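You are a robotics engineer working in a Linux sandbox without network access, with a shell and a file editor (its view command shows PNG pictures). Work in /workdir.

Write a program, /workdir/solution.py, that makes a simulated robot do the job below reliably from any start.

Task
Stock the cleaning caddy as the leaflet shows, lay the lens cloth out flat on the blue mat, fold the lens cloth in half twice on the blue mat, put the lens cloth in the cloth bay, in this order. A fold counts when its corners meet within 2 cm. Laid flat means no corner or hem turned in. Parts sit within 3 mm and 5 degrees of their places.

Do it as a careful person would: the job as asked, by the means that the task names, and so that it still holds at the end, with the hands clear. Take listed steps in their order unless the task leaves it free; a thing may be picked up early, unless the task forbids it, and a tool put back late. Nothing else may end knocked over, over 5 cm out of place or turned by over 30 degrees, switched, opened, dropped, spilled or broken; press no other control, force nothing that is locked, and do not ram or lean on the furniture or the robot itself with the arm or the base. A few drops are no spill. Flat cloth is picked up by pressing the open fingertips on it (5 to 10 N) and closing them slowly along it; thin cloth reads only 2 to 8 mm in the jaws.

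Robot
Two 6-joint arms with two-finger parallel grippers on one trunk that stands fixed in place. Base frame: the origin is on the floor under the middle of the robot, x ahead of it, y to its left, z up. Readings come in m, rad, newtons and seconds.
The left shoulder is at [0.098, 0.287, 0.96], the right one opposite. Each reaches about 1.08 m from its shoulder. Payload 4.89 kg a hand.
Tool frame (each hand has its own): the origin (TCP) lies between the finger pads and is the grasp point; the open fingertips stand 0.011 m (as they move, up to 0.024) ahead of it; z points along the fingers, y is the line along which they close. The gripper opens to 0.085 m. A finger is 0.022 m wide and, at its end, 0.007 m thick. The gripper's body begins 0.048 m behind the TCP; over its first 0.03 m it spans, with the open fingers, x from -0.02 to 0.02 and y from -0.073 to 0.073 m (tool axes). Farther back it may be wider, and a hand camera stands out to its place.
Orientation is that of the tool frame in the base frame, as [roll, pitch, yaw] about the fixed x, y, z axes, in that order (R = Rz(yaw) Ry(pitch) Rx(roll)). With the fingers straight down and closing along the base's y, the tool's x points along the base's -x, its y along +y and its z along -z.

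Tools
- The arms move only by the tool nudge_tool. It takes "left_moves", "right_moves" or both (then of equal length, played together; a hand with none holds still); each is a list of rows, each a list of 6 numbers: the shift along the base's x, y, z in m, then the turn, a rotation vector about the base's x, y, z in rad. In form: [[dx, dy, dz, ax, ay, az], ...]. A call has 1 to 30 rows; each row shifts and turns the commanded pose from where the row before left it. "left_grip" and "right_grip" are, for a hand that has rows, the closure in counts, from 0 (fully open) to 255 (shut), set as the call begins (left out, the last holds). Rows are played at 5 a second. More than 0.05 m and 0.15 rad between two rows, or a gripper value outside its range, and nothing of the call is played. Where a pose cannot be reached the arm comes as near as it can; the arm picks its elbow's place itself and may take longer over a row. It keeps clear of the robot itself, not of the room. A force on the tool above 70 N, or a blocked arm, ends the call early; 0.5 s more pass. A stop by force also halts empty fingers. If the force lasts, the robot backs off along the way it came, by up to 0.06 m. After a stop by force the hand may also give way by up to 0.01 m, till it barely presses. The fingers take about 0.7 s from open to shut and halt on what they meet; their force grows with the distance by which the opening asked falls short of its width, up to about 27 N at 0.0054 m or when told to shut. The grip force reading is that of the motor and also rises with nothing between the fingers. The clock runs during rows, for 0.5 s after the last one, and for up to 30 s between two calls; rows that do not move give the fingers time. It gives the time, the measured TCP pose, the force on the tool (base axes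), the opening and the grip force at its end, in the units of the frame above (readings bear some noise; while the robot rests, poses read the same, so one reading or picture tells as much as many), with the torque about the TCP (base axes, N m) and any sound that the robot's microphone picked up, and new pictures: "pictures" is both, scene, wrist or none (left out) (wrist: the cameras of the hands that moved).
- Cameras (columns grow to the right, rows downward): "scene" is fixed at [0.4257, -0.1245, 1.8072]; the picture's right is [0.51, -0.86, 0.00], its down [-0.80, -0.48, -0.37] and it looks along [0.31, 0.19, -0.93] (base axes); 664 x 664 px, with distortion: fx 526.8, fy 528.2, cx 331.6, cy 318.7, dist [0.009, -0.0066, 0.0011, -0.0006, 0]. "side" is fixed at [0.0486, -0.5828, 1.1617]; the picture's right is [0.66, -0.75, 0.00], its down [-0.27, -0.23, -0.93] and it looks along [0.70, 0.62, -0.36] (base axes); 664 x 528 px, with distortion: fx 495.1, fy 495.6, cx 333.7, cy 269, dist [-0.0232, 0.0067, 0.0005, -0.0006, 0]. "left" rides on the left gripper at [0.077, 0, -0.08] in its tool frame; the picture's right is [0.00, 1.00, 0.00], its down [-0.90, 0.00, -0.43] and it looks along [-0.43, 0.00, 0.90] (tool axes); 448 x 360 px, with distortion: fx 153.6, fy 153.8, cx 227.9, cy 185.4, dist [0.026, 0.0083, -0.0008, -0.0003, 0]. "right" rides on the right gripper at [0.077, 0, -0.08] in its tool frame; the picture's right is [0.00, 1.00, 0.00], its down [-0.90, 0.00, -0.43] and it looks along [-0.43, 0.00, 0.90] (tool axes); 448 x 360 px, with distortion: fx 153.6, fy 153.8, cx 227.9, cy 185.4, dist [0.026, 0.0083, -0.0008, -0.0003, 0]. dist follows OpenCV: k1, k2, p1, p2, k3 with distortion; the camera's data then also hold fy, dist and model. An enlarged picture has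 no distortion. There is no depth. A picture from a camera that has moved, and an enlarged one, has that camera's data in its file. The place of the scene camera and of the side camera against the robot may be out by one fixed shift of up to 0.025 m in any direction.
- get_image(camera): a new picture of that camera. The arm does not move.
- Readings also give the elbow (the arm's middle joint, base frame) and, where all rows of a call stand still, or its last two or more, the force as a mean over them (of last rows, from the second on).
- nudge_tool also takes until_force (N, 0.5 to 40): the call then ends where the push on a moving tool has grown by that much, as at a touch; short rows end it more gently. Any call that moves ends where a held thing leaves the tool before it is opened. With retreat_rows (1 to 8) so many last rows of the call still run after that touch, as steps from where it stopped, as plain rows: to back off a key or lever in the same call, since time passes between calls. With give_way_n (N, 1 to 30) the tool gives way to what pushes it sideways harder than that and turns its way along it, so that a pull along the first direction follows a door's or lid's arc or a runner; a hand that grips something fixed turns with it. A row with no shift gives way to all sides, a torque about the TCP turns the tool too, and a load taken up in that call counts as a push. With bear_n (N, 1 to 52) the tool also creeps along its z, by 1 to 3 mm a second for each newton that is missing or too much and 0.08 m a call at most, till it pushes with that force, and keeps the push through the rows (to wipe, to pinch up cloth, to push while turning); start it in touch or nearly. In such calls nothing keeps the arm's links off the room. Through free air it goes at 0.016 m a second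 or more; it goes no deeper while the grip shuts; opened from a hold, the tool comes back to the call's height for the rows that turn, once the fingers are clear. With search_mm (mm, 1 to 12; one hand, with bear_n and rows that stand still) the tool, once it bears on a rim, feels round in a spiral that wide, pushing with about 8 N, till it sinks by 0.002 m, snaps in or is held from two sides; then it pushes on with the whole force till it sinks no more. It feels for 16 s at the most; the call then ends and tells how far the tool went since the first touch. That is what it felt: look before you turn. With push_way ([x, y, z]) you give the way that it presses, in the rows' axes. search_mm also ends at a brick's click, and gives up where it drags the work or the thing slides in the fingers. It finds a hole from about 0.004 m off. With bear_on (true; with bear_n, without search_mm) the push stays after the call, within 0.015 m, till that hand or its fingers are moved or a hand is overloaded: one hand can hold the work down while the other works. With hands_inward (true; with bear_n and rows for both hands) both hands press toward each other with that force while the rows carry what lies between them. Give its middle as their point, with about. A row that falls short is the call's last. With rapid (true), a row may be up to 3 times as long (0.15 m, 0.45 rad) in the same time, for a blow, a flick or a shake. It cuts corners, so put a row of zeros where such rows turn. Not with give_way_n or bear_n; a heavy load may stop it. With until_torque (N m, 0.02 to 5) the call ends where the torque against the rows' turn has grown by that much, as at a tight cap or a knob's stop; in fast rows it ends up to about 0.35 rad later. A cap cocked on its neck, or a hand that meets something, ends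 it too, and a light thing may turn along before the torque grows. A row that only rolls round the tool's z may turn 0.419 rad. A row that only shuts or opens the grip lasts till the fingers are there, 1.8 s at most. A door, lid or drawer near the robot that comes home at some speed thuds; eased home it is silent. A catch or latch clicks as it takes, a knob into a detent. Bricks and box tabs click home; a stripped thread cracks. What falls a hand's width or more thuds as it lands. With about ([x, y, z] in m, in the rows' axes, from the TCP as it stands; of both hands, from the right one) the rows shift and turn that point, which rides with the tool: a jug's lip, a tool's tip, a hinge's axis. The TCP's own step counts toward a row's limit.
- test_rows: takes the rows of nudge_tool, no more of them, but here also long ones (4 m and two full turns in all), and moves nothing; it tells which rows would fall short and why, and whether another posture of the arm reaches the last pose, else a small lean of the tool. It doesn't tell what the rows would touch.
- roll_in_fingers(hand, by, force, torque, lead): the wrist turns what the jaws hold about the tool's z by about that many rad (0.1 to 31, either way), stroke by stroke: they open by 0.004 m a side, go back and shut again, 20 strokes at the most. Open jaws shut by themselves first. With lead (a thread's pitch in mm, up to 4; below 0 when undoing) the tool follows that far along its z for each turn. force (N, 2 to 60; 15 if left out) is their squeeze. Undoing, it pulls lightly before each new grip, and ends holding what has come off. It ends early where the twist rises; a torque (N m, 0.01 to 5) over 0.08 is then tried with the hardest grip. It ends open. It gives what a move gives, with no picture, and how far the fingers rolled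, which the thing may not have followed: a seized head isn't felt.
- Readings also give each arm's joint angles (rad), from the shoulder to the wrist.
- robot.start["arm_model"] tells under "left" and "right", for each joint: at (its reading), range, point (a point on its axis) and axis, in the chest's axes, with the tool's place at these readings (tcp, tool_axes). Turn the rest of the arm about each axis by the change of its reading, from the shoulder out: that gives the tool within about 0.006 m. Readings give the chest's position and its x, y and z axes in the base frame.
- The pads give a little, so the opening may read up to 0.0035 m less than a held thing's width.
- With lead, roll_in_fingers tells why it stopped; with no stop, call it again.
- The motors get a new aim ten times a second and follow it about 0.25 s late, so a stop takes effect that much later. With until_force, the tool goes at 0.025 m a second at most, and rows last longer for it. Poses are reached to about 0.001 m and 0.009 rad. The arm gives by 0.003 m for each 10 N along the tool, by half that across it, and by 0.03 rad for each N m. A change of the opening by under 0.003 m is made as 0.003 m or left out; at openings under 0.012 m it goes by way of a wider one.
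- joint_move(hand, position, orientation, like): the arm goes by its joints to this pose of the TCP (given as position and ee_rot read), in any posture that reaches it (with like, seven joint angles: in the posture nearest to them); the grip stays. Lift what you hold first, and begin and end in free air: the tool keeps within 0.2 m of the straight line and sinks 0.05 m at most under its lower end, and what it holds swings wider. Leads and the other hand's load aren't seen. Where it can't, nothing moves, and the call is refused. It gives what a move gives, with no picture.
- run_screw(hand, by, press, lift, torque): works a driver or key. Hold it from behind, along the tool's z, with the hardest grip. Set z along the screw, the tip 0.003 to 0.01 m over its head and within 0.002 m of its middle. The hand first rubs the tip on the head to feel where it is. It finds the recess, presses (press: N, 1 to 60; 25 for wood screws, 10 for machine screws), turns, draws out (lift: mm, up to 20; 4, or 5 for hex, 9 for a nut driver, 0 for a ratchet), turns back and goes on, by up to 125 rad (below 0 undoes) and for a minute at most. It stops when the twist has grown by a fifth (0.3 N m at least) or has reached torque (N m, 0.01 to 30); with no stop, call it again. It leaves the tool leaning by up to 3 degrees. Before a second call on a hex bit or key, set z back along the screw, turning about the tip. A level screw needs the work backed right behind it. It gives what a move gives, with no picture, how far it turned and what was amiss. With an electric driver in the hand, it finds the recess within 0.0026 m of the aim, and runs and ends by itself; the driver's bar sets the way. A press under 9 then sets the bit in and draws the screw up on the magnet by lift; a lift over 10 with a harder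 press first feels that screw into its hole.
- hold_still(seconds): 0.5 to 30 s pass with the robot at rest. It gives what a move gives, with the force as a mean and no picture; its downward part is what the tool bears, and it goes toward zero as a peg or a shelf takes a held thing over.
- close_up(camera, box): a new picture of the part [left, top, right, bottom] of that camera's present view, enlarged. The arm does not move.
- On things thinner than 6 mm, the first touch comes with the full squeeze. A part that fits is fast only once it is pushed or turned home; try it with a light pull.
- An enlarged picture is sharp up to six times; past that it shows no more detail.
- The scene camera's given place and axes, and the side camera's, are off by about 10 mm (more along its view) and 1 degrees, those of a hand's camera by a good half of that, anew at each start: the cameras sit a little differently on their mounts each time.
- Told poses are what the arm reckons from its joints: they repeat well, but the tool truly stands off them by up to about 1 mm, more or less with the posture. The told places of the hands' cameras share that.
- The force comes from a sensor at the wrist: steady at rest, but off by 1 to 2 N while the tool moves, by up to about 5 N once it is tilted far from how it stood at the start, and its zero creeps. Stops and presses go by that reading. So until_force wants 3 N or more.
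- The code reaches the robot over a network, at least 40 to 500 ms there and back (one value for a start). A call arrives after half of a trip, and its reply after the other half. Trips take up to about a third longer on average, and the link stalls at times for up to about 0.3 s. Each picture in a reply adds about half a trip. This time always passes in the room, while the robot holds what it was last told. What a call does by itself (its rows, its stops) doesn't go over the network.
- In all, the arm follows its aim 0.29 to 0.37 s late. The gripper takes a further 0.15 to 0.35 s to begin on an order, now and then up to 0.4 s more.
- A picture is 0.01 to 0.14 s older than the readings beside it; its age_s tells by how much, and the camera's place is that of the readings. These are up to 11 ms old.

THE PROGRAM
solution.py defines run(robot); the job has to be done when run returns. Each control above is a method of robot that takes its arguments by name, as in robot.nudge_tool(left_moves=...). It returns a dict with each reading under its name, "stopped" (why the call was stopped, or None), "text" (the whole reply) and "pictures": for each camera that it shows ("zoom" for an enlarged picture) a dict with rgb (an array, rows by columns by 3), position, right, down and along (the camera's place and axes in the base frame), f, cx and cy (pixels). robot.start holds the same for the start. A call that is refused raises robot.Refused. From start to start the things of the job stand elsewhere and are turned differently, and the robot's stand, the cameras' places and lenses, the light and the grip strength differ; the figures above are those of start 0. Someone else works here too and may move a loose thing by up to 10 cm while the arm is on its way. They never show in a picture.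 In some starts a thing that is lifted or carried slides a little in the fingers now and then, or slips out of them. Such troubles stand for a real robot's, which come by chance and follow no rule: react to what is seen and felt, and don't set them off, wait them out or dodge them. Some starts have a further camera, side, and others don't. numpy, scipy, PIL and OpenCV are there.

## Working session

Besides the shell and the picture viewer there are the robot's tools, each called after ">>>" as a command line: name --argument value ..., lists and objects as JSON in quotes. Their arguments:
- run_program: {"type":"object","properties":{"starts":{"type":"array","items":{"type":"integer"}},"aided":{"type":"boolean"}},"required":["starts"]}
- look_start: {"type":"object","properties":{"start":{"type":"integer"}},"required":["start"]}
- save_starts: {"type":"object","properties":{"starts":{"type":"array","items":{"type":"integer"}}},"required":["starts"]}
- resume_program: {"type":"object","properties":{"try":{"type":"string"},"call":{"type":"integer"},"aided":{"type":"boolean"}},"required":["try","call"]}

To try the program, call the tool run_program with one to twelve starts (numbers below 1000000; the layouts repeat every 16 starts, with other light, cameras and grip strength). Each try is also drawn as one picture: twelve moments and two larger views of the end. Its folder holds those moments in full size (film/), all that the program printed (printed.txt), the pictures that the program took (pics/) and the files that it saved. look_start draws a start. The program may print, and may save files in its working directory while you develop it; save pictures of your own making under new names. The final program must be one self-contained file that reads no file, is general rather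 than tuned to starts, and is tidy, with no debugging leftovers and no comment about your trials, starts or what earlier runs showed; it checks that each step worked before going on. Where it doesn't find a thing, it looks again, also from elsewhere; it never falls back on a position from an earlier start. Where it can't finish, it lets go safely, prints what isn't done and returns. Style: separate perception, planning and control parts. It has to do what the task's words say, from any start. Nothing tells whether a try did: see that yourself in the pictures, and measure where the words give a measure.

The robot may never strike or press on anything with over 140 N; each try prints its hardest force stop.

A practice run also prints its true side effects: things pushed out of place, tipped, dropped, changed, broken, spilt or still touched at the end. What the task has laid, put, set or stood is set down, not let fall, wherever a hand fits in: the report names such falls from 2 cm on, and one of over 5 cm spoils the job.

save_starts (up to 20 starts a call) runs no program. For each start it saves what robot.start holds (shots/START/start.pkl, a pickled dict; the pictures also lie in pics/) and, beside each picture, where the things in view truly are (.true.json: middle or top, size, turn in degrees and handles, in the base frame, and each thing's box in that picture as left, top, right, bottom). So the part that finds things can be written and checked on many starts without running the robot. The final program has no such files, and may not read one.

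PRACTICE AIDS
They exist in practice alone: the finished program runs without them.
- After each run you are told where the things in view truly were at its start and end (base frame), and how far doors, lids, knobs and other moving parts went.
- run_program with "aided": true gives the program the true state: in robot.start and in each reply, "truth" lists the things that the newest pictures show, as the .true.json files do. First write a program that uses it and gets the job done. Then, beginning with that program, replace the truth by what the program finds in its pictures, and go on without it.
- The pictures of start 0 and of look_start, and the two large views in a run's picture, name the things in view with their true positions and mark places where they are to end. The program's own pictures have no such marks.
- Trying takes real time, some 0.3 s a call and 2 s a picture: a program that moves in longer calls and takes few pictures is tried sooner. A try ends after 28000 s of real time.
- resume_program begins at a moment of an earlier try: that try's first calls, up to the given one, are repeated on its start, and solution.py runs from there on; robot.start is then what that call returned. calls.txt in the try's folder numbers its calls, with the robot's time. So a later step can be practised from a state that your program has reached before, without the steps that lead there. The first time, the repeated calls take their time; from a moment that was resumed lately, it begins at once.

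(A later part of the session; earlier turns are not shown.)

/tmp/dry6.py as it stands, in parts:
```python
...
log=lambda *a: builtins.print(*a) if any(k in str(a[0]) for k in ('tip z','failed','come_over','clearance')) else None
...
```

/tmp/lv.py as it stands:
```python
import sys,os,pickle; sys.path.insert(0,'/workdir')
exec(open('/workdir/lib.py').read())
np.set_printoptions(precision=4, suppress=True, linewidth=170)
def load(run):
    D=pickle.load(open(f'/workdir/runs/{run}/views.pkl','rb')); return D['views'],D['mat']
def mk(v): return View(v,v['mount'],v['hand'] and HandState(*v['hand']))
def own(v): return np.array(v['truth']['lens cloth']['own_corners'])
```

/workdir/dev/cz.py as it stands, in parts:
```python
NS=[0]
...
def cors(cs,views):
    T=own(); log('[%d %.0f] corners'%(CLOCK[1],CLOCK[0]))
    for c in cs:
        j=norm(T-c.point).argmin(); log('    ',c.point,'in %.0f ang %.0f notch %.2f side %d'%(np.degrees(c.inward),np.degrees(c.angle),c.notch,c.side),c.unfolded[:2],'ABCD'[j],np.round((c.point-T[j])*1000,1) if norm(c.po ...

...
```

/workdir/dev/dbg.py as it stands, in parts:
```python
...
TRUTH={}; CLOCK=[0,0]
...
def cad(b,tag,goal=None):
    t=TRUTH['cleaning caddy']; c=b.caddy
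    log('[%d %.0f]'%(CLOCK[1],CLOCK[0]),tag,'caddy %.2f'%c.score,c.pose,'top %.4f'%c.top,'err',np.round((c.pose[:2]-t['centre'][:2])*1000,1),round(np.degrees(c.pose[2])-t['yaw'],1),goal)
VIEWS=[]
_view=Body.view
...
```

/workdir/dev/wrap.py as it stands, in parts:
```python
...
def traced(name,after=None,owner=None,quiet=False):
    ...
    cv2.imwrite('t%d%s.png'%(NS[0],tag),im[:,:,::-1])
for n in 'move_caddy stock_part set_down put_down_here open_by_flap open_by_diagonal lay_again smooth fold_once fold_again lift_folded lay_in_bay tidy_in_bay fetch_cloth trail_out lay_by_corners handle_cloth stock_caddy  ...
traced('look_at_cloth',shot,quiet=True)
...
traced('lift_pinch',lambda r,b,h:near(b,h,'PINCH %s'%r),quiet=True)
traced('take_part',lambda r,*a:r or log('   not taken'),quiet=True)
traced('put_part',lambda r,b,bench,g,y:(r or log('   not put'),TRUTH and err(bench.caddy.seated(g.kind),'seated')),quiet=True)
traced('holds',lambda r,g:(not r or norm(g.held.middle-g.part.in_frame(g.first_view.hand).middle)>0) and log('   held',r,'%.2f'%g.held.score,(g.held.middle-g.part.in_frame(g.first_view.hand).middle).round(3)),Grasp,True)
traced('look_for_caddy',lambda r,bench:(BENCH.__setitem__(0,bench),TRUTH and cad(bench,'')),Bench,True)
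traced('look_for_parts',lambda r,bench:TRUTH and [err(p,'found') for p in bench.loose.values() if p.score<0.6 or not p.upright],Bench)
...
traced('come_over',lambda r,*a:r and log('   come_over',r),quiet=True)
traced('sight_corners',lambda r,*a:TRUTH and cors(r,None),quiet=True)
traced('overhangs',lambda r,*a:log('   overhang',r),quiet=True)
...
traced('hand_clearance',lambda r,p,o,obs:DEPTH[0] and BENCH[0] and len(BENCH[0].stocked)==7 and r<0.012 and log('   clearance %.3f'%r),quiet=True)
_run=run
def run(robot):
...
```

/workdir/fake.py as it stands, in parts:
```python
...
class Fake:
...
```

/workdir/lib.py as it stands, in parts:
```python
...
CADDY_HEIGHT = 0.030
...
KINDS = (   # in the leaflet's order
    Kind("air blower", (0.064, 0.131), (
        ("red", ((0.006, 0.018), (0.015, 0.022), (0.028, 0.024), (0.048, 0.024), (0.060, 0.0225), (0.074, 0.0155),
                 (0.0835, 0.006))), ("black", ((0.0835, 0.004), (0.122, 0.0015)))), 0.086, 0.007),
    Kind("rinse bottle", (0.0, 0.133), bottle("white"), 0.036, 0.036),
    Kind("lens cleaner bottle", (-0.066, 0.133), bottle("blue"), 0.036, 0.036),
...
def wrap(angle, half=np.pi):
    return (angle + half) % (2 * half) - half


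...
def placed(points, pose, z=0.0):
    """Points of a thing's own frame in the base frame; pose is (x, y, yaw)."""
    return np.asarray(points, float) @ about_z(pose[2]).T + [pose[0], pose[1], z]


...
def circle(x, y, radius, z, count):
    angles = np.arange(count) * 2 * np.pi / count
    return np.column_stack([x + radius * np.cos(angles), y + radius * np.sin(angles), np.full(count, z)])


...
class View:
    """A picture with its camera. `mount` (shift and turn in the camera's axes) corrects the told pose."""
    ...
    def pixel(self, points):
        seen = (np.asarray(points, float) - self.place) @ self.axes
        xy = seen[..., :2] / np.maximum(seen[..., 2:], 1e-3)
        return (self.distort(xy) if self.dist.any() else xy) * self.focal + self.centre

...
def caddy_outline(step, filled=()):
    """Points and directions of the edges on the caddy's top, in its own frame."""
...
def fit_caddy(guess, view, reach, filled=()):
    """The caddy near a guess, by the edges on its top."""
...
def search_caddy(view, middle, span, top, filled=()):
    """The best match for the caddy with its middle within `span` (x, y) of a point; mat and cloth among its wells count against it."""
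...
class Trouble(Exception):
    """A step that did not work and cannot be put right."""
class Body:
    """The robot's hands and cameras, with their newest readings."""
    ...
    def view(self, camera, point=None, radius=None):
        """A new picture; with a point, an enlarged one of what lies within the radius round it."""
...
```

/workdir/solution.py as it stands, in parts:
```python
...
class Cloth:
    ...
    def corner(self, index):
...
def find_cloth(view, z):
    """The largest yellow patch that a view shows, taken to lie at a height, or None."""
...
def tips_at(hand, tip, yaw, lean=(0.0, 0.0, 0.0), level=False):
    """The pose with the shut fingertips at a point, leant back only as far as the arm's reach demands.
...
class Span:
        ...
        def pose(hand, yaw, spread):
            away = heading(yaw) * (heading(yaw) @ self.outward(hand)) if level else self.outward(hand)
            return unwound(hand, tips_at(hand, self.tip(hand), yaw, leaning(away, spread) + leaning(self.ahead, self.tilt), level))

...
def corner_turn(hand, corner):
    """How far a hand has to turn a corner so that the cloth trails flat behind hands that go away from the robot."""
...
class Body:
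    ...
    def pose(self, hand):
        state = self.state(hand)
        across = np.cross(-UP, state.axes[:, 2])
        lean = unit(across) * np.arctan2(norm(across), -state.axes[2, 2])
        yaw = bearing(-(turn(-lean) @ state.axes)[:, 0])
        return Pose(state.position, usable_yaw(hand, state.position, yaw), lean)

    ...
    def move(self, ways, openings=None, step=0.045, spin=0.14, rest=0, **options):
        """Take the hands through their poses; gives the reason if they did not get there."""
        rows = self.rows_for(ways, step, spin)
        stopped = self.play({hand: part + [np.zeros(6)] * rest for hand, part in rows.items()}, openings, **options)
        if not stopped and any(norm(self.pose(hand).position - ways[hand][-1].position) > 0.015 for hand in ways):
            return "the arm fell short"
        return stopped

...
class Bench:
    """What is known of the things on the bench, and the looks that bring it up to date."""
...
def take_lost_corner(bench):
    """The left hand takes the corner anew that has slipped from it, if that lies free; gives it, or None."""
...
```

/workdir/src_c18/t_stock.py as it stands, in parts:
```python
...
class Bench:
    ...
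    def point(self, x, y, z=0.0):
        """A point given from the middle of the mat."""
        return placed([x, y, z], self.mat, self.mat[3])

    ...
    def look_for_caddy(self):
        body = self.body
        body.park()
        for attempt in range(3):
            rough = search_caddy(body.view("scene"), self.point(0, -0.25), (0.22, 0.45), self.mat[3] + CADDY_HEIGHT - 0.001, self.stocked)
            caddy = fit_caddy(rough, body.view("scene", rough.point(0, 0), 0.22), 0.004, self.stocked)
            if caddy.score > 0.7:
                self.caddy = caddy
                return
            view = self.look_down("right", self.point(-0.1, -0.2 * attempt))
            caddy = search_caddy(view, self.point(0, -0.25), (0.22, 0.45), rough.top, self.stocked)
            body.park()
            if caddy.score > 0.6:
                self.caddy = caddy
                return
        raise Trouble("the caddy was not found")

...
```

View /workdir/v/b.png

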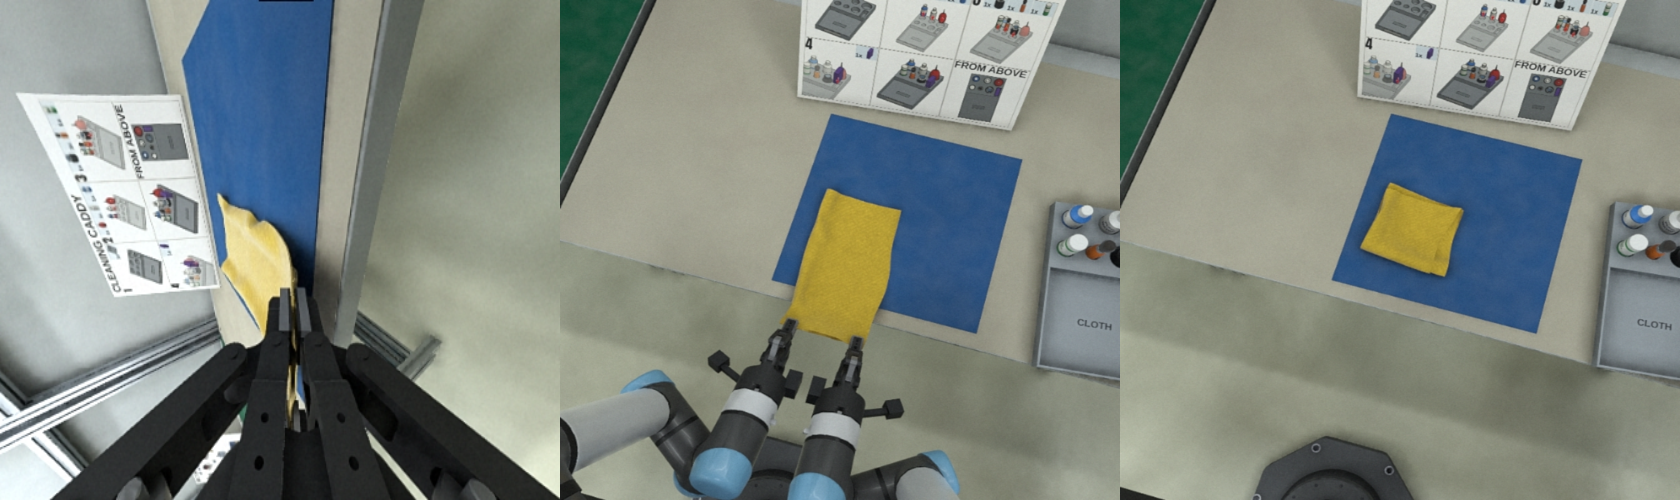

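```bash
cd /workdir && cat > /tmp/a4.py <<'E'
exec(open('/tmp/lv.py').read())
import json,glob,time,resource
from PIL import Image
for f in sorted(glob.glob('/workdir/runs/052_start197/pics/3[1-6]?_scene.json')+glob.glob('/workdir/runs/052_start197/pics/3[1-6]?_right.json')):
    d=json.load(open(f)); d['rgb']=np.array(Image.open(f[:-4]+'png').convert('RGB'))
    v=View(d,np.zeros(6)); t=time.time()
    c=search_caddy(v,np.array([0.8,-0.33,0.742]),(0.22,0.45),0.771,KINDS); print(f[-16:],c.pose,round(c.score,2),round(time.time()-t,2), d['position'])
E
python3 /tmp/a4.py; grep caddy runs/052_start197/log.txt | cut -c1-150
```

```text
s/312_scene.json [ 0.7582 -0.4581 -1.4759] 0.93 0.27 [0.5048, -0.0485, 1.7916]
s/315_scene.json [ 0.7582 -0.4581 -1.4758] 0.93 0.24 [0.5048, -0.0485, 1.7916]
s/318_right.json [ 0.6685 -0.0041  1.5524] 0.58 0.22 [0.7913, -0.1, 1.0935]
s/321_scene.json [ 0.7591 -0.458  -1.476 ] 0.93 0.24 [0.5048, -0.0485, 1.7916]
s/324_scene.json [ 0.7582 -0.4581 -1.4758] 0.93 0.25 [0.5048, -0.0485, 1.7916]
s/327_right.json [ 0.6692 -0.0017  1.538 ] 0.59 0.23 [0.7933, -0.0996, 1.0948]
s/335_right.json [ 0.9389  0.0339 -0.7841] 0.63 0.23 [0.6855, -0.0051, 0.8661]
s/344_scene.json [ 0.7582 -0.4581 -1.4757] 0.93 0.26 [0.5048, -0.0485, 1.7916]
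s/347_scene.json [ 0.7582 -0.4582 -1.4759] 0.92 0.26 [0.5048, -0.0485, 1.7916]
s/350_right.json [ 0.7677 -0.4504 -1.4813] 0.83 0.25 [0.7922, -0.1002, 1.0933]
s/352_scene.json [ 0.7594 -0.4579 -1.4761] 0.93 0.27 [0.5048, -0.0485, 1.7916]
s/355_right.json [ 0.7637 -0.4537 -1.4895] 0.91 0.25 [0.7906, -0.2995, 1.0962]
s/358_scene.json [ 0.7582 -0.4581 -1.4756] 0.93 0.27 [0.5048, -0.0485, 1.7916]
s/361_right.json [ 0.7624 -0.452  -1.4803] 0.87 0.24 [0.7916, -0.0992, 1.0928]
s/363_scene.json [ 0.7582 -0.4581 -1.4761] 0.93 0.26 [0.5048, -0.0485, 1.7916]
s/366_right.json [ 0.7635 -0.4535 -1.4811] 0.91 0.23 [0.7934, -0.2998, 1.095]
s/369_scene.json [ 0.7582 -0.4581 -1.4758] 0.93 0.26 [0.5048, -0.0485, 1.7916]
[15 13] > stock_caddy
[18 18]  caddy 0.98 [ 0.7934 -0.2351  2.6204] top 0.7743 err [ 1.4 -0.1] 0.1 None
[22 22]  > move_caddy
[36 55]  caddy 0.99 [ 0.7103 -0.0956  0.0138] top 0.7745 err [0.3 0.4] -0.2 None
[143 212]  caddy 0.95 [ 0.7103 -0.0955  0.0129] top 0.7750 err [0.3 0.5] -0.3 None
[143 212]  > move_caddy
[165 314]  caddy 0.91 [ 0.7704 -0.4532 -1.4667] top 0.7714 err [ 1.4 -0.2] -0.0 None
[282 620]  caddy 0.68 [ 0.7415 -0.0651 -3.1302] top 0.7715 err [-27.5 387.9] -95.3 None
[291 637]  caddy 0.68 [ 0.7414 -0.065  -3.128 ] top 0.7717 err [-27.6 388. ] -95.2 None
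[318 705]  caddy 0.92 [ 0.7703 -0.4531 -1.467 ] top 0.7712 err [ 1.3 -0.1] -0.1 None
[329 738]  caddy 0.92 [ 0.7705 -0.453  -1.4667] top 0.7711 err [1.5 0. ] -0.0 None
[329 738]  > move_caddy
```

```bash
cd /workdir && cat > /tmp/a4.py <<'E'
exec(open('/tmp/lv.py').read())
import json,glob,time,resource
from PIL import Image
def V(n):
    f='/workdir/runs/052_start197/pics/'+n; d=json.load(open(f+'.json')); d['rgb']=np.array(Image.open(f+'.png').convert('RGB')); return View(d,np.zeros(6))
ims=[]
for a,b in (('315_scene','316_zoom'),('347_scene','348_zoom'),('352_scene','353_zoom'),('363_scene','364_zoom')):
    c=search_caddy(V(a),np.array([0.8,-0.33,0.742]),(0.22,0.45),0.771,KINDS); z=V(b); k=fit_caddy(c,z,0.004,KINDS); print(c,k)
    im=z.rgb.astype(np.uint8).copy()
    for p in z.pixel(placed(caddy_outline(0.005,KINDS)[0],k.pose,k.top)): cv2.circle(im,(int(p[0]),int(p[1])),1,(255,0,0),-1)
    ims.append(cv2.resize(im,(450,450))[:,:,::-1])
cv2.imwrite('/workdir/v/b.png',np.hstack(ims))
E
python3 /tmp/a4.py
```

```text
Caddy(pose=array([ 0.7582, -0.4581, -1.4758]), top=np.float64(0.7717596189025732), score=np.float64(0.9281455395268459)) Caddy(pose=array([ 0.7527, -0.4636, -1.5138]), top=np.float64(0.7710596189025731), score=np.float32(0.0))
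Caddy(pose=array([ 0.7582, -0.4582, -1.4759]), top=np.float64(0.7716050651809836), score=np.float64(0.9242345024557674)) Caddy(pose=array([ 0.76  , -0.4579, -1.4766]), top=np.float64(0.7717326534466259), score=np.float32(0.9422936))
Caddy(pose=array([ 0.7594, -0.4579, -1.4761]), top=np.float64(0.7719167751245708), score=np.float64(0.9312935623468137)) Caddy(pose=array([ 0.7599, -0.4575, -1.4765]), top=np.float64(0.7728585964637765), score=np.float32(0.91739))
Caddy(pose=array([ 0.7582, -0.4581, -1.4761]), top=np.float64(0.7716748329295787), score=np.float64(0.9257472169165518)) Caddy(pose=array([ 0.7527, -0.4636, -1.5141]), top=np.float64(0.7709748329295787), score=np.float32(0.0))
```

View /workdir/v/b.png

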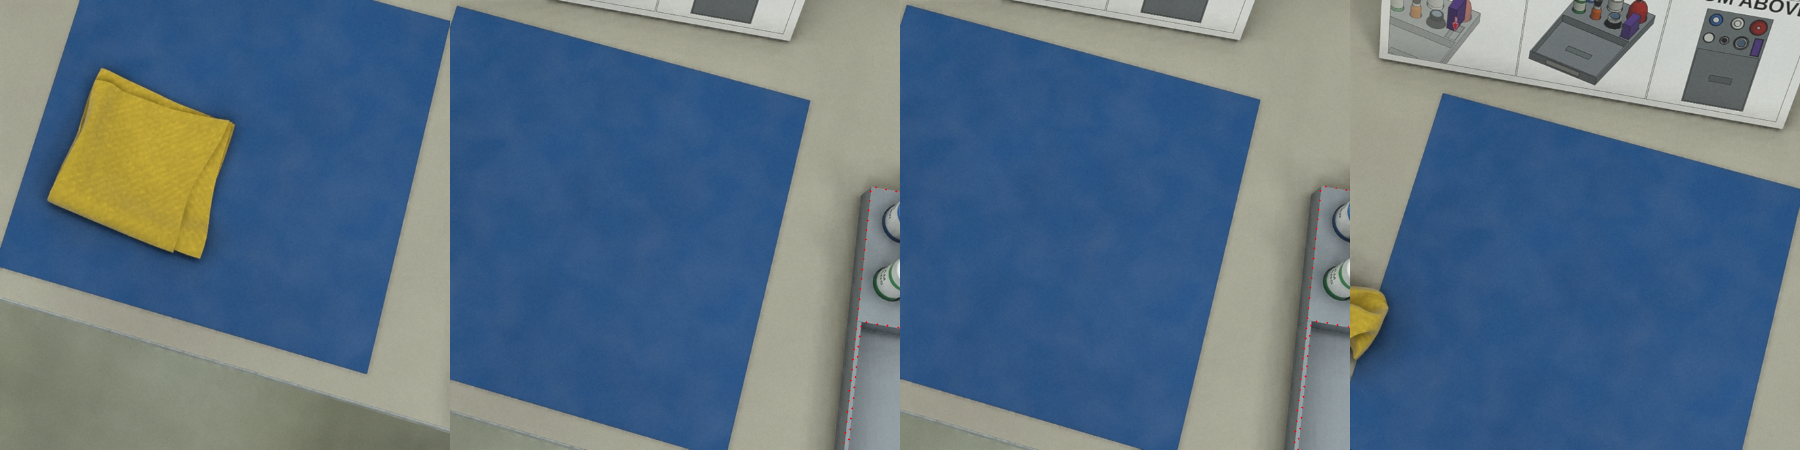

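```bash
cd /workdir && python3 - <<'E'
def sub(f,a,b):
    s=open(f).read(); assert s.count(a)==1,(f,a,s.count(a)); open(f,'w').write(s.replace(a,b))
sub('src/t_stock.py','''            rough = search_caddy(body.view("scene"), self.point(0, -0.25), (0.22, 0.45), self.mat[3] + CADDY_HEIGHT - 0.001, self.stocked)
            caddy =''','''            view = body.view("scene")
            rough = search_caddy(view, self.point(0, -0.25), (0.22, 0.45), self.mat[3] + CADDY_HEIGHT - 0.001, self.stocked)
            if self.caddy:
                rough = max(rough, fit_caddy(self.caddy, view, 0.007, self.stocked), key=lambda caddy: caddy.score)
            caddy =''')
sub('src/t_stock.py','''            if caddy.score > 0.6:
''','''            if caddy.score > 0.7:
''')
s=open('dev/dbg.py').read()
i=s.index('VIEWS=[]')
s=s[:i]+'''import collections, resource
VIEWS=collections.deque(maxlen=1)
_view=Body.view
def _v(self,camera,*a):
    v=_view(self,camera,*a); VIEWS.append((CLOCK[1],camera,v))
    pickle.dump(dict(call=CLOCK[1],camera=camera,jpg=cv2.imencode('.png',v.rgb.astype(np.uint8),[cv2.IMWRITE_PNG_COMPRESSION,1])[1],position=v.told_place,right=v.told_axes[:,0],down=v.told_axes[:,1],along=v.told_axes[:,2],f=v.focal[0],fy=v.focal[1],cx=v.centre[0]+.5,cy=v.centre[1]+.5,dist=v.dist,mount=v.mount,hand=v.hand and (v.hand.position,v.hand.axes,v.hand.opening),truth=dict(TRUTH)),_vf); _vf.flush()
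    return v
_vf=open('views2.pkl','wb')
Body.view=_v
def dump(bench=None):
    log('MAT',bench and bench.mat,bench and bench.edge,'rss',resource.getrusage(resource.RUSAGE_SELF).ru_maxrss/1e3)
'''
open('dev/dbg2.py','w').write(s)
s=open('dev/wrap.py').read()
s=s.replace("traced('sight_corners',lambda r,*a:TRUTH and cors(r,None),quiet=True)","traced('sight_corners',lambda r,*a:[log('    corner',c.point,'in %.0f ang %.0f notch %.2f side %d'%(np.degrees(c.inward),np.degrees(c.angle),c.notch,c.side),c.unfolded[:2]) for c in r]+[log('    (%d)'%len(r))],quiet=True)")
s=s.replace("TRUTH and cad(bench,''))","log('[%d %.0f] caddy %.2f'%(CLOCK[1],CLOCK[0],bench.caddy.score),bench.caddy.pose,'mat',bench.mat))")
s=s.replace("take_corner'.split()","take_corner take_lost_corner gather_corner'.split()")
s=s.replace("traced('take_part'","traced('cloth_share',lambda r,v,p:len(p)==36 and log('   left lying %.2f'%r),quiet=True)\ntraced('take_part'")
s=s.replace("_run=run","def _lim(x):\n    if CLOCK[0]>1150 and not NS[1:]: NS.append(1); raise Trouble('time is up')\nSpy.limit=staticmethod(_lim)\n_run=run")
open('dev/wrap2.py','w').write(s)
E
./build.sh dev/dbg2.py dev/cz.py dev/wrap2.py; cat /tmp/dry6.py
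```

```text
import sys,os; sys.path.insert(0,'/workdir'); os.chdir('/tmp/dry_start1')
from fake import *
exec(open('/workdir/solution.py').read())
R=sys.argv[1]; f=Fake(R); S=[v for v in f.V if v['camera']=='scene']; f.cur=S[-1]
b=Body(Spy(f)); bench=Bench(b); bench.mat=pickle.load(open(f'/workdir/runs/{R}/views.pkl','rb'))['mat']; b.mounts['scene'][:]=S[-1]['mount']
bench.edge=-0.2203; b.view('scene'); bench.look_for_caddy(); print(bench.mat,bench.caddy.pose)
def synth(pts):
    pts=np.array(pts,float); P=Plan.__new__(Plan); P.origin=np.array([0.4,-0.6,0.745]); P.rgb=np.zeros((900,1400,3))
    c=((pts-P.origin[:2])*1000).astype(np.int32); m=cv2.fillPoly(np.zeros((900,1400),np.uint8),[c[:,::-1].copy()],1)
    return Cloth(P,blobs(m>0,100)[0][:,::-1])
def rect(x0,x1,y0,y1): return synth([(x0,y0),(x1,y0),(x1,y1),(x0,y1)])
Q=[]; CUR=[None]
def look_at_cloth(bench,layers=1):
    CUR[0]=Q.pop(0) if Q else CUR[0]; return CUR[0]
def find_cloth(v,z): return CUR[0]
Cloth.unmoved=lambda *a:True; cloth_share=lambda *a:0
Bench.look_for_caddy=lambda s:0
_n=f.nudge_tool; W=[9,0,9,9]
def nt(**k):
    r=_n(**k); b.note(r); P={h:b.pose(h) for h in HANDS}; W[0]=min(W[0],arms_apart(P)); W[1]=max(W[1],*[stretch(h,P[h]) for h in P])
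    for i,h in enumerate(HANDS):
        balls,rad=arm_balls(h,P[h])
        W[2+i]=min(W[2+i],hand_clearance(P[h],b.opening(h),bench.obstacles()),*[(o.distance(balls[:24])-rad[:24]).min() for o in bench.obstacles()])
    return r
f.nudge_tool=nt
def rep(tag,v=0):
    if v:
        for p,R_ in f.trace: print('  ',np.round(p['left'],3),np.round(p['right'],3),np.round(R_['left'][:,2],2),np.round(R_['right'][:,2],2))
    print(tag,'t %.0f apart %.3f stretch %.3f clear %.3f %.3f'%(f.t,*W)); W[:]=9,0,9,9; f.trace.clear(); f.t=0
log=lambda *a: builtins.print(*a) if any(k in str(a[0]) for k in ('tip z','failed','come_over','clearance')) else None
bench.stocked=list(KINDS)
for M in ((0.868,-0.125),(0.818,0.025)):
  bench.mat[:2]=M; mx,my=M; bench.caddy.pose[:]=(mx-0.04,my-0.38,-np.pi/2)
  for sl in (1,-1):
    flat=rect(mx-.155,mx+.14,my-.145,my+.145); CUR[0]=flat; b.park()
    smooth(bench,flat,sl); b.park(); rep('smooth')
  y0=my+np.clip(-my,-.08,.08)-0.055
  fold_once(bench,flat); b.park(); rep('F1')
  strip=rect(mx-0.24,mx+0.06,y0-0.022,y0+0.13); CUR[0]=strip
  pat_corners(bench,strip,bench.mat[3]+0.0075); b.park(); rep('pat1')
  fold_again(bench,strip); b.park(); rep('F2')
  pk=rect(mx-0.155,mx+0.0,y0-0.022,y0+0.13); CUR[0]=pk
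  pat_corners(bench,pk,bench.mat[3]+0.0125); b.park(); rep('pat2')
  goal=beside_cloth(bench.mat,pk); print(goal)
  for start,g in ((bench.caddy.pose.copy(),goal),(np.array([mx-0.07,my-0.05,0.1]),bench.caddy.pose.copy())):
    cd=replace(bench.caddy,pose=start)
    for i in range(4):
        pl=plan_drag('right',cd,caddy_route(cd.pose,g,bench.mat),bench.stocked,[cd.seated(k) for k in KINDS]); route=caddy_route(cd.pose,g,bench.mat)
        print('  drag',len(pl[0])-1,'of',len(route),local(pl[0][0].tip,cd.pose).round(3),'lean %.2f'%norm(pl[0][0].lean),'yaw %.2f..%.2f'%(pl[0][0].yaw,pl[0][-1].yaw))
        if len(pl[0])>len(route): break
        cd=replace(cd,pose=route[len(pl[0])-2])
  bench.caddy.pose[:]=goal
  top=lift_folded(bench,pk); rep('lift'); lay_in_bay(bench,top); rep('bay'); b.park()
  cx,cy=bench.caddy.point(0,BAY_MIDDLE)[:2]; inb=rect(cx-0.07,cx+0.085,cy-0.078,cy+0.078); CUR[0]=inb
  print(in_bay(bench.caddy,inb)); tidy_in_bay(bench,inb); rep('tidy',M[1]>0)
  print(level_spot(inb,bench.caddy)-[cx,cy,0]); Q[:]=[inb,flat.__class__ and rect(mx-.1,mx+.1,my+.1,my+.2)]; fetch_cloth(bench); rep('fetch')
print(stocking_place(bench.mat,placed(LEAFLET,bench.mat)))
```

```bash
cd /workdir && cat > /tmp/undef.py <<'E'
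import dis,builtins,sys,types
src=open(sys.argv[1]).read(); g={}; import os; os.chdir('/tmp/dry_start1'); code=compile(src,'s','exec'); exec(code,g)
def walk(c):
    for i in dis.get_instructions(c):
        if i.opname=='LOAD_GLOBAL' and i.argval not in g and not hasattr(builtins,i.argval): print('undefined',i.argval,c.co_name)
    for k in c.co_consts:
        if isinstance(k,types.CodeType): walk(k)
walk(code); print('ok')
E
python3 /tmp/undef.py /workdir/solution.py
cat > /tmp/dry7.py <<'E'
import sys,os; sys.path.insert(0,'/workdir'); os.chdir('/tmp/dry_start1')
from fake import *
exec(open('/workdir/solution.py').read())
R='052_start192'; f=Fake(R); S=[v for v in f.V if v['camera']=='scene' and v['call']==184]; f.cur=S[-1]
b=Body(Spy(f)); bench=Bench(b); bench.mat=pickle.load(open(f'/workdir/runs/{R}/views.pkl','rb'))['mat']; b.mounts['scene'][:]=S[-1]['mount']
v=View(S[-1],S[-1]['mount']); cl=find_cloth(v,0.745)
look_at_cloth=lambda *a: cl
b.move({'left':[tips_at('left',np.array([0.715,0.36,0.76]),-1.0)]})
print([ (cl.corner(i).point,cl.corner(i).notch,cl.corner(i).inward) for i in cl.tips])
r=take_lost_corner(bench); print(r, r and corner_turn('left',r), b.pose('left'))
print(resource.getrusage(resource.RUSAGE_SELF).ru_maxrss/1e3)
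E
python3 /tmp/dry7.py 2>&1 | tail; cat /tmp/dry_start1/log.txt | tail; free -m
```

```text
ok
[(array([0.7722, 0.1448, 0.745 ]), np.float64(0.9781084524123909), np.float64(0.055332579636176646)), (array([0.7919, 0.1258, 0.745 ]), np.float64(0.08893356003344044), np.float64(1.4227905414335087)), (array([1.0268, 0.269 , 0.745 ]), np.float64(0.3586056980678549), np.float64(2.600333369438113)), (array([0.7008, 0.3559, 0.745 ]), np.float64(0.03837029073090337), np.float64(-0.4238949469565336))]
Corner(point=array([0.7008, 0.3559, 0.745 ]), inward=np.float64(-0.4238949469565336), angle=np.float64(1.469067325146493), notch=np.float64(0.03837029073090337), side=-1, unfolded=array([ 0.0737,  0.0131, -0.    ])) -1.9322995432358112 Pose(position=array([0.7081, 0.3526, 0.7864]), yaw=np.float64(-0.4238949469565343), lean=array([ 0., -0.,  0.]))
346.1
[4 3] > take_lost_corner
   PINCH True [0.0035] Al[ -9   5 -22]
               total        used        free      shared  buff/cache   available
Mem:            3984         470        2962          13         797        3514
Swap:              0           0           0
```

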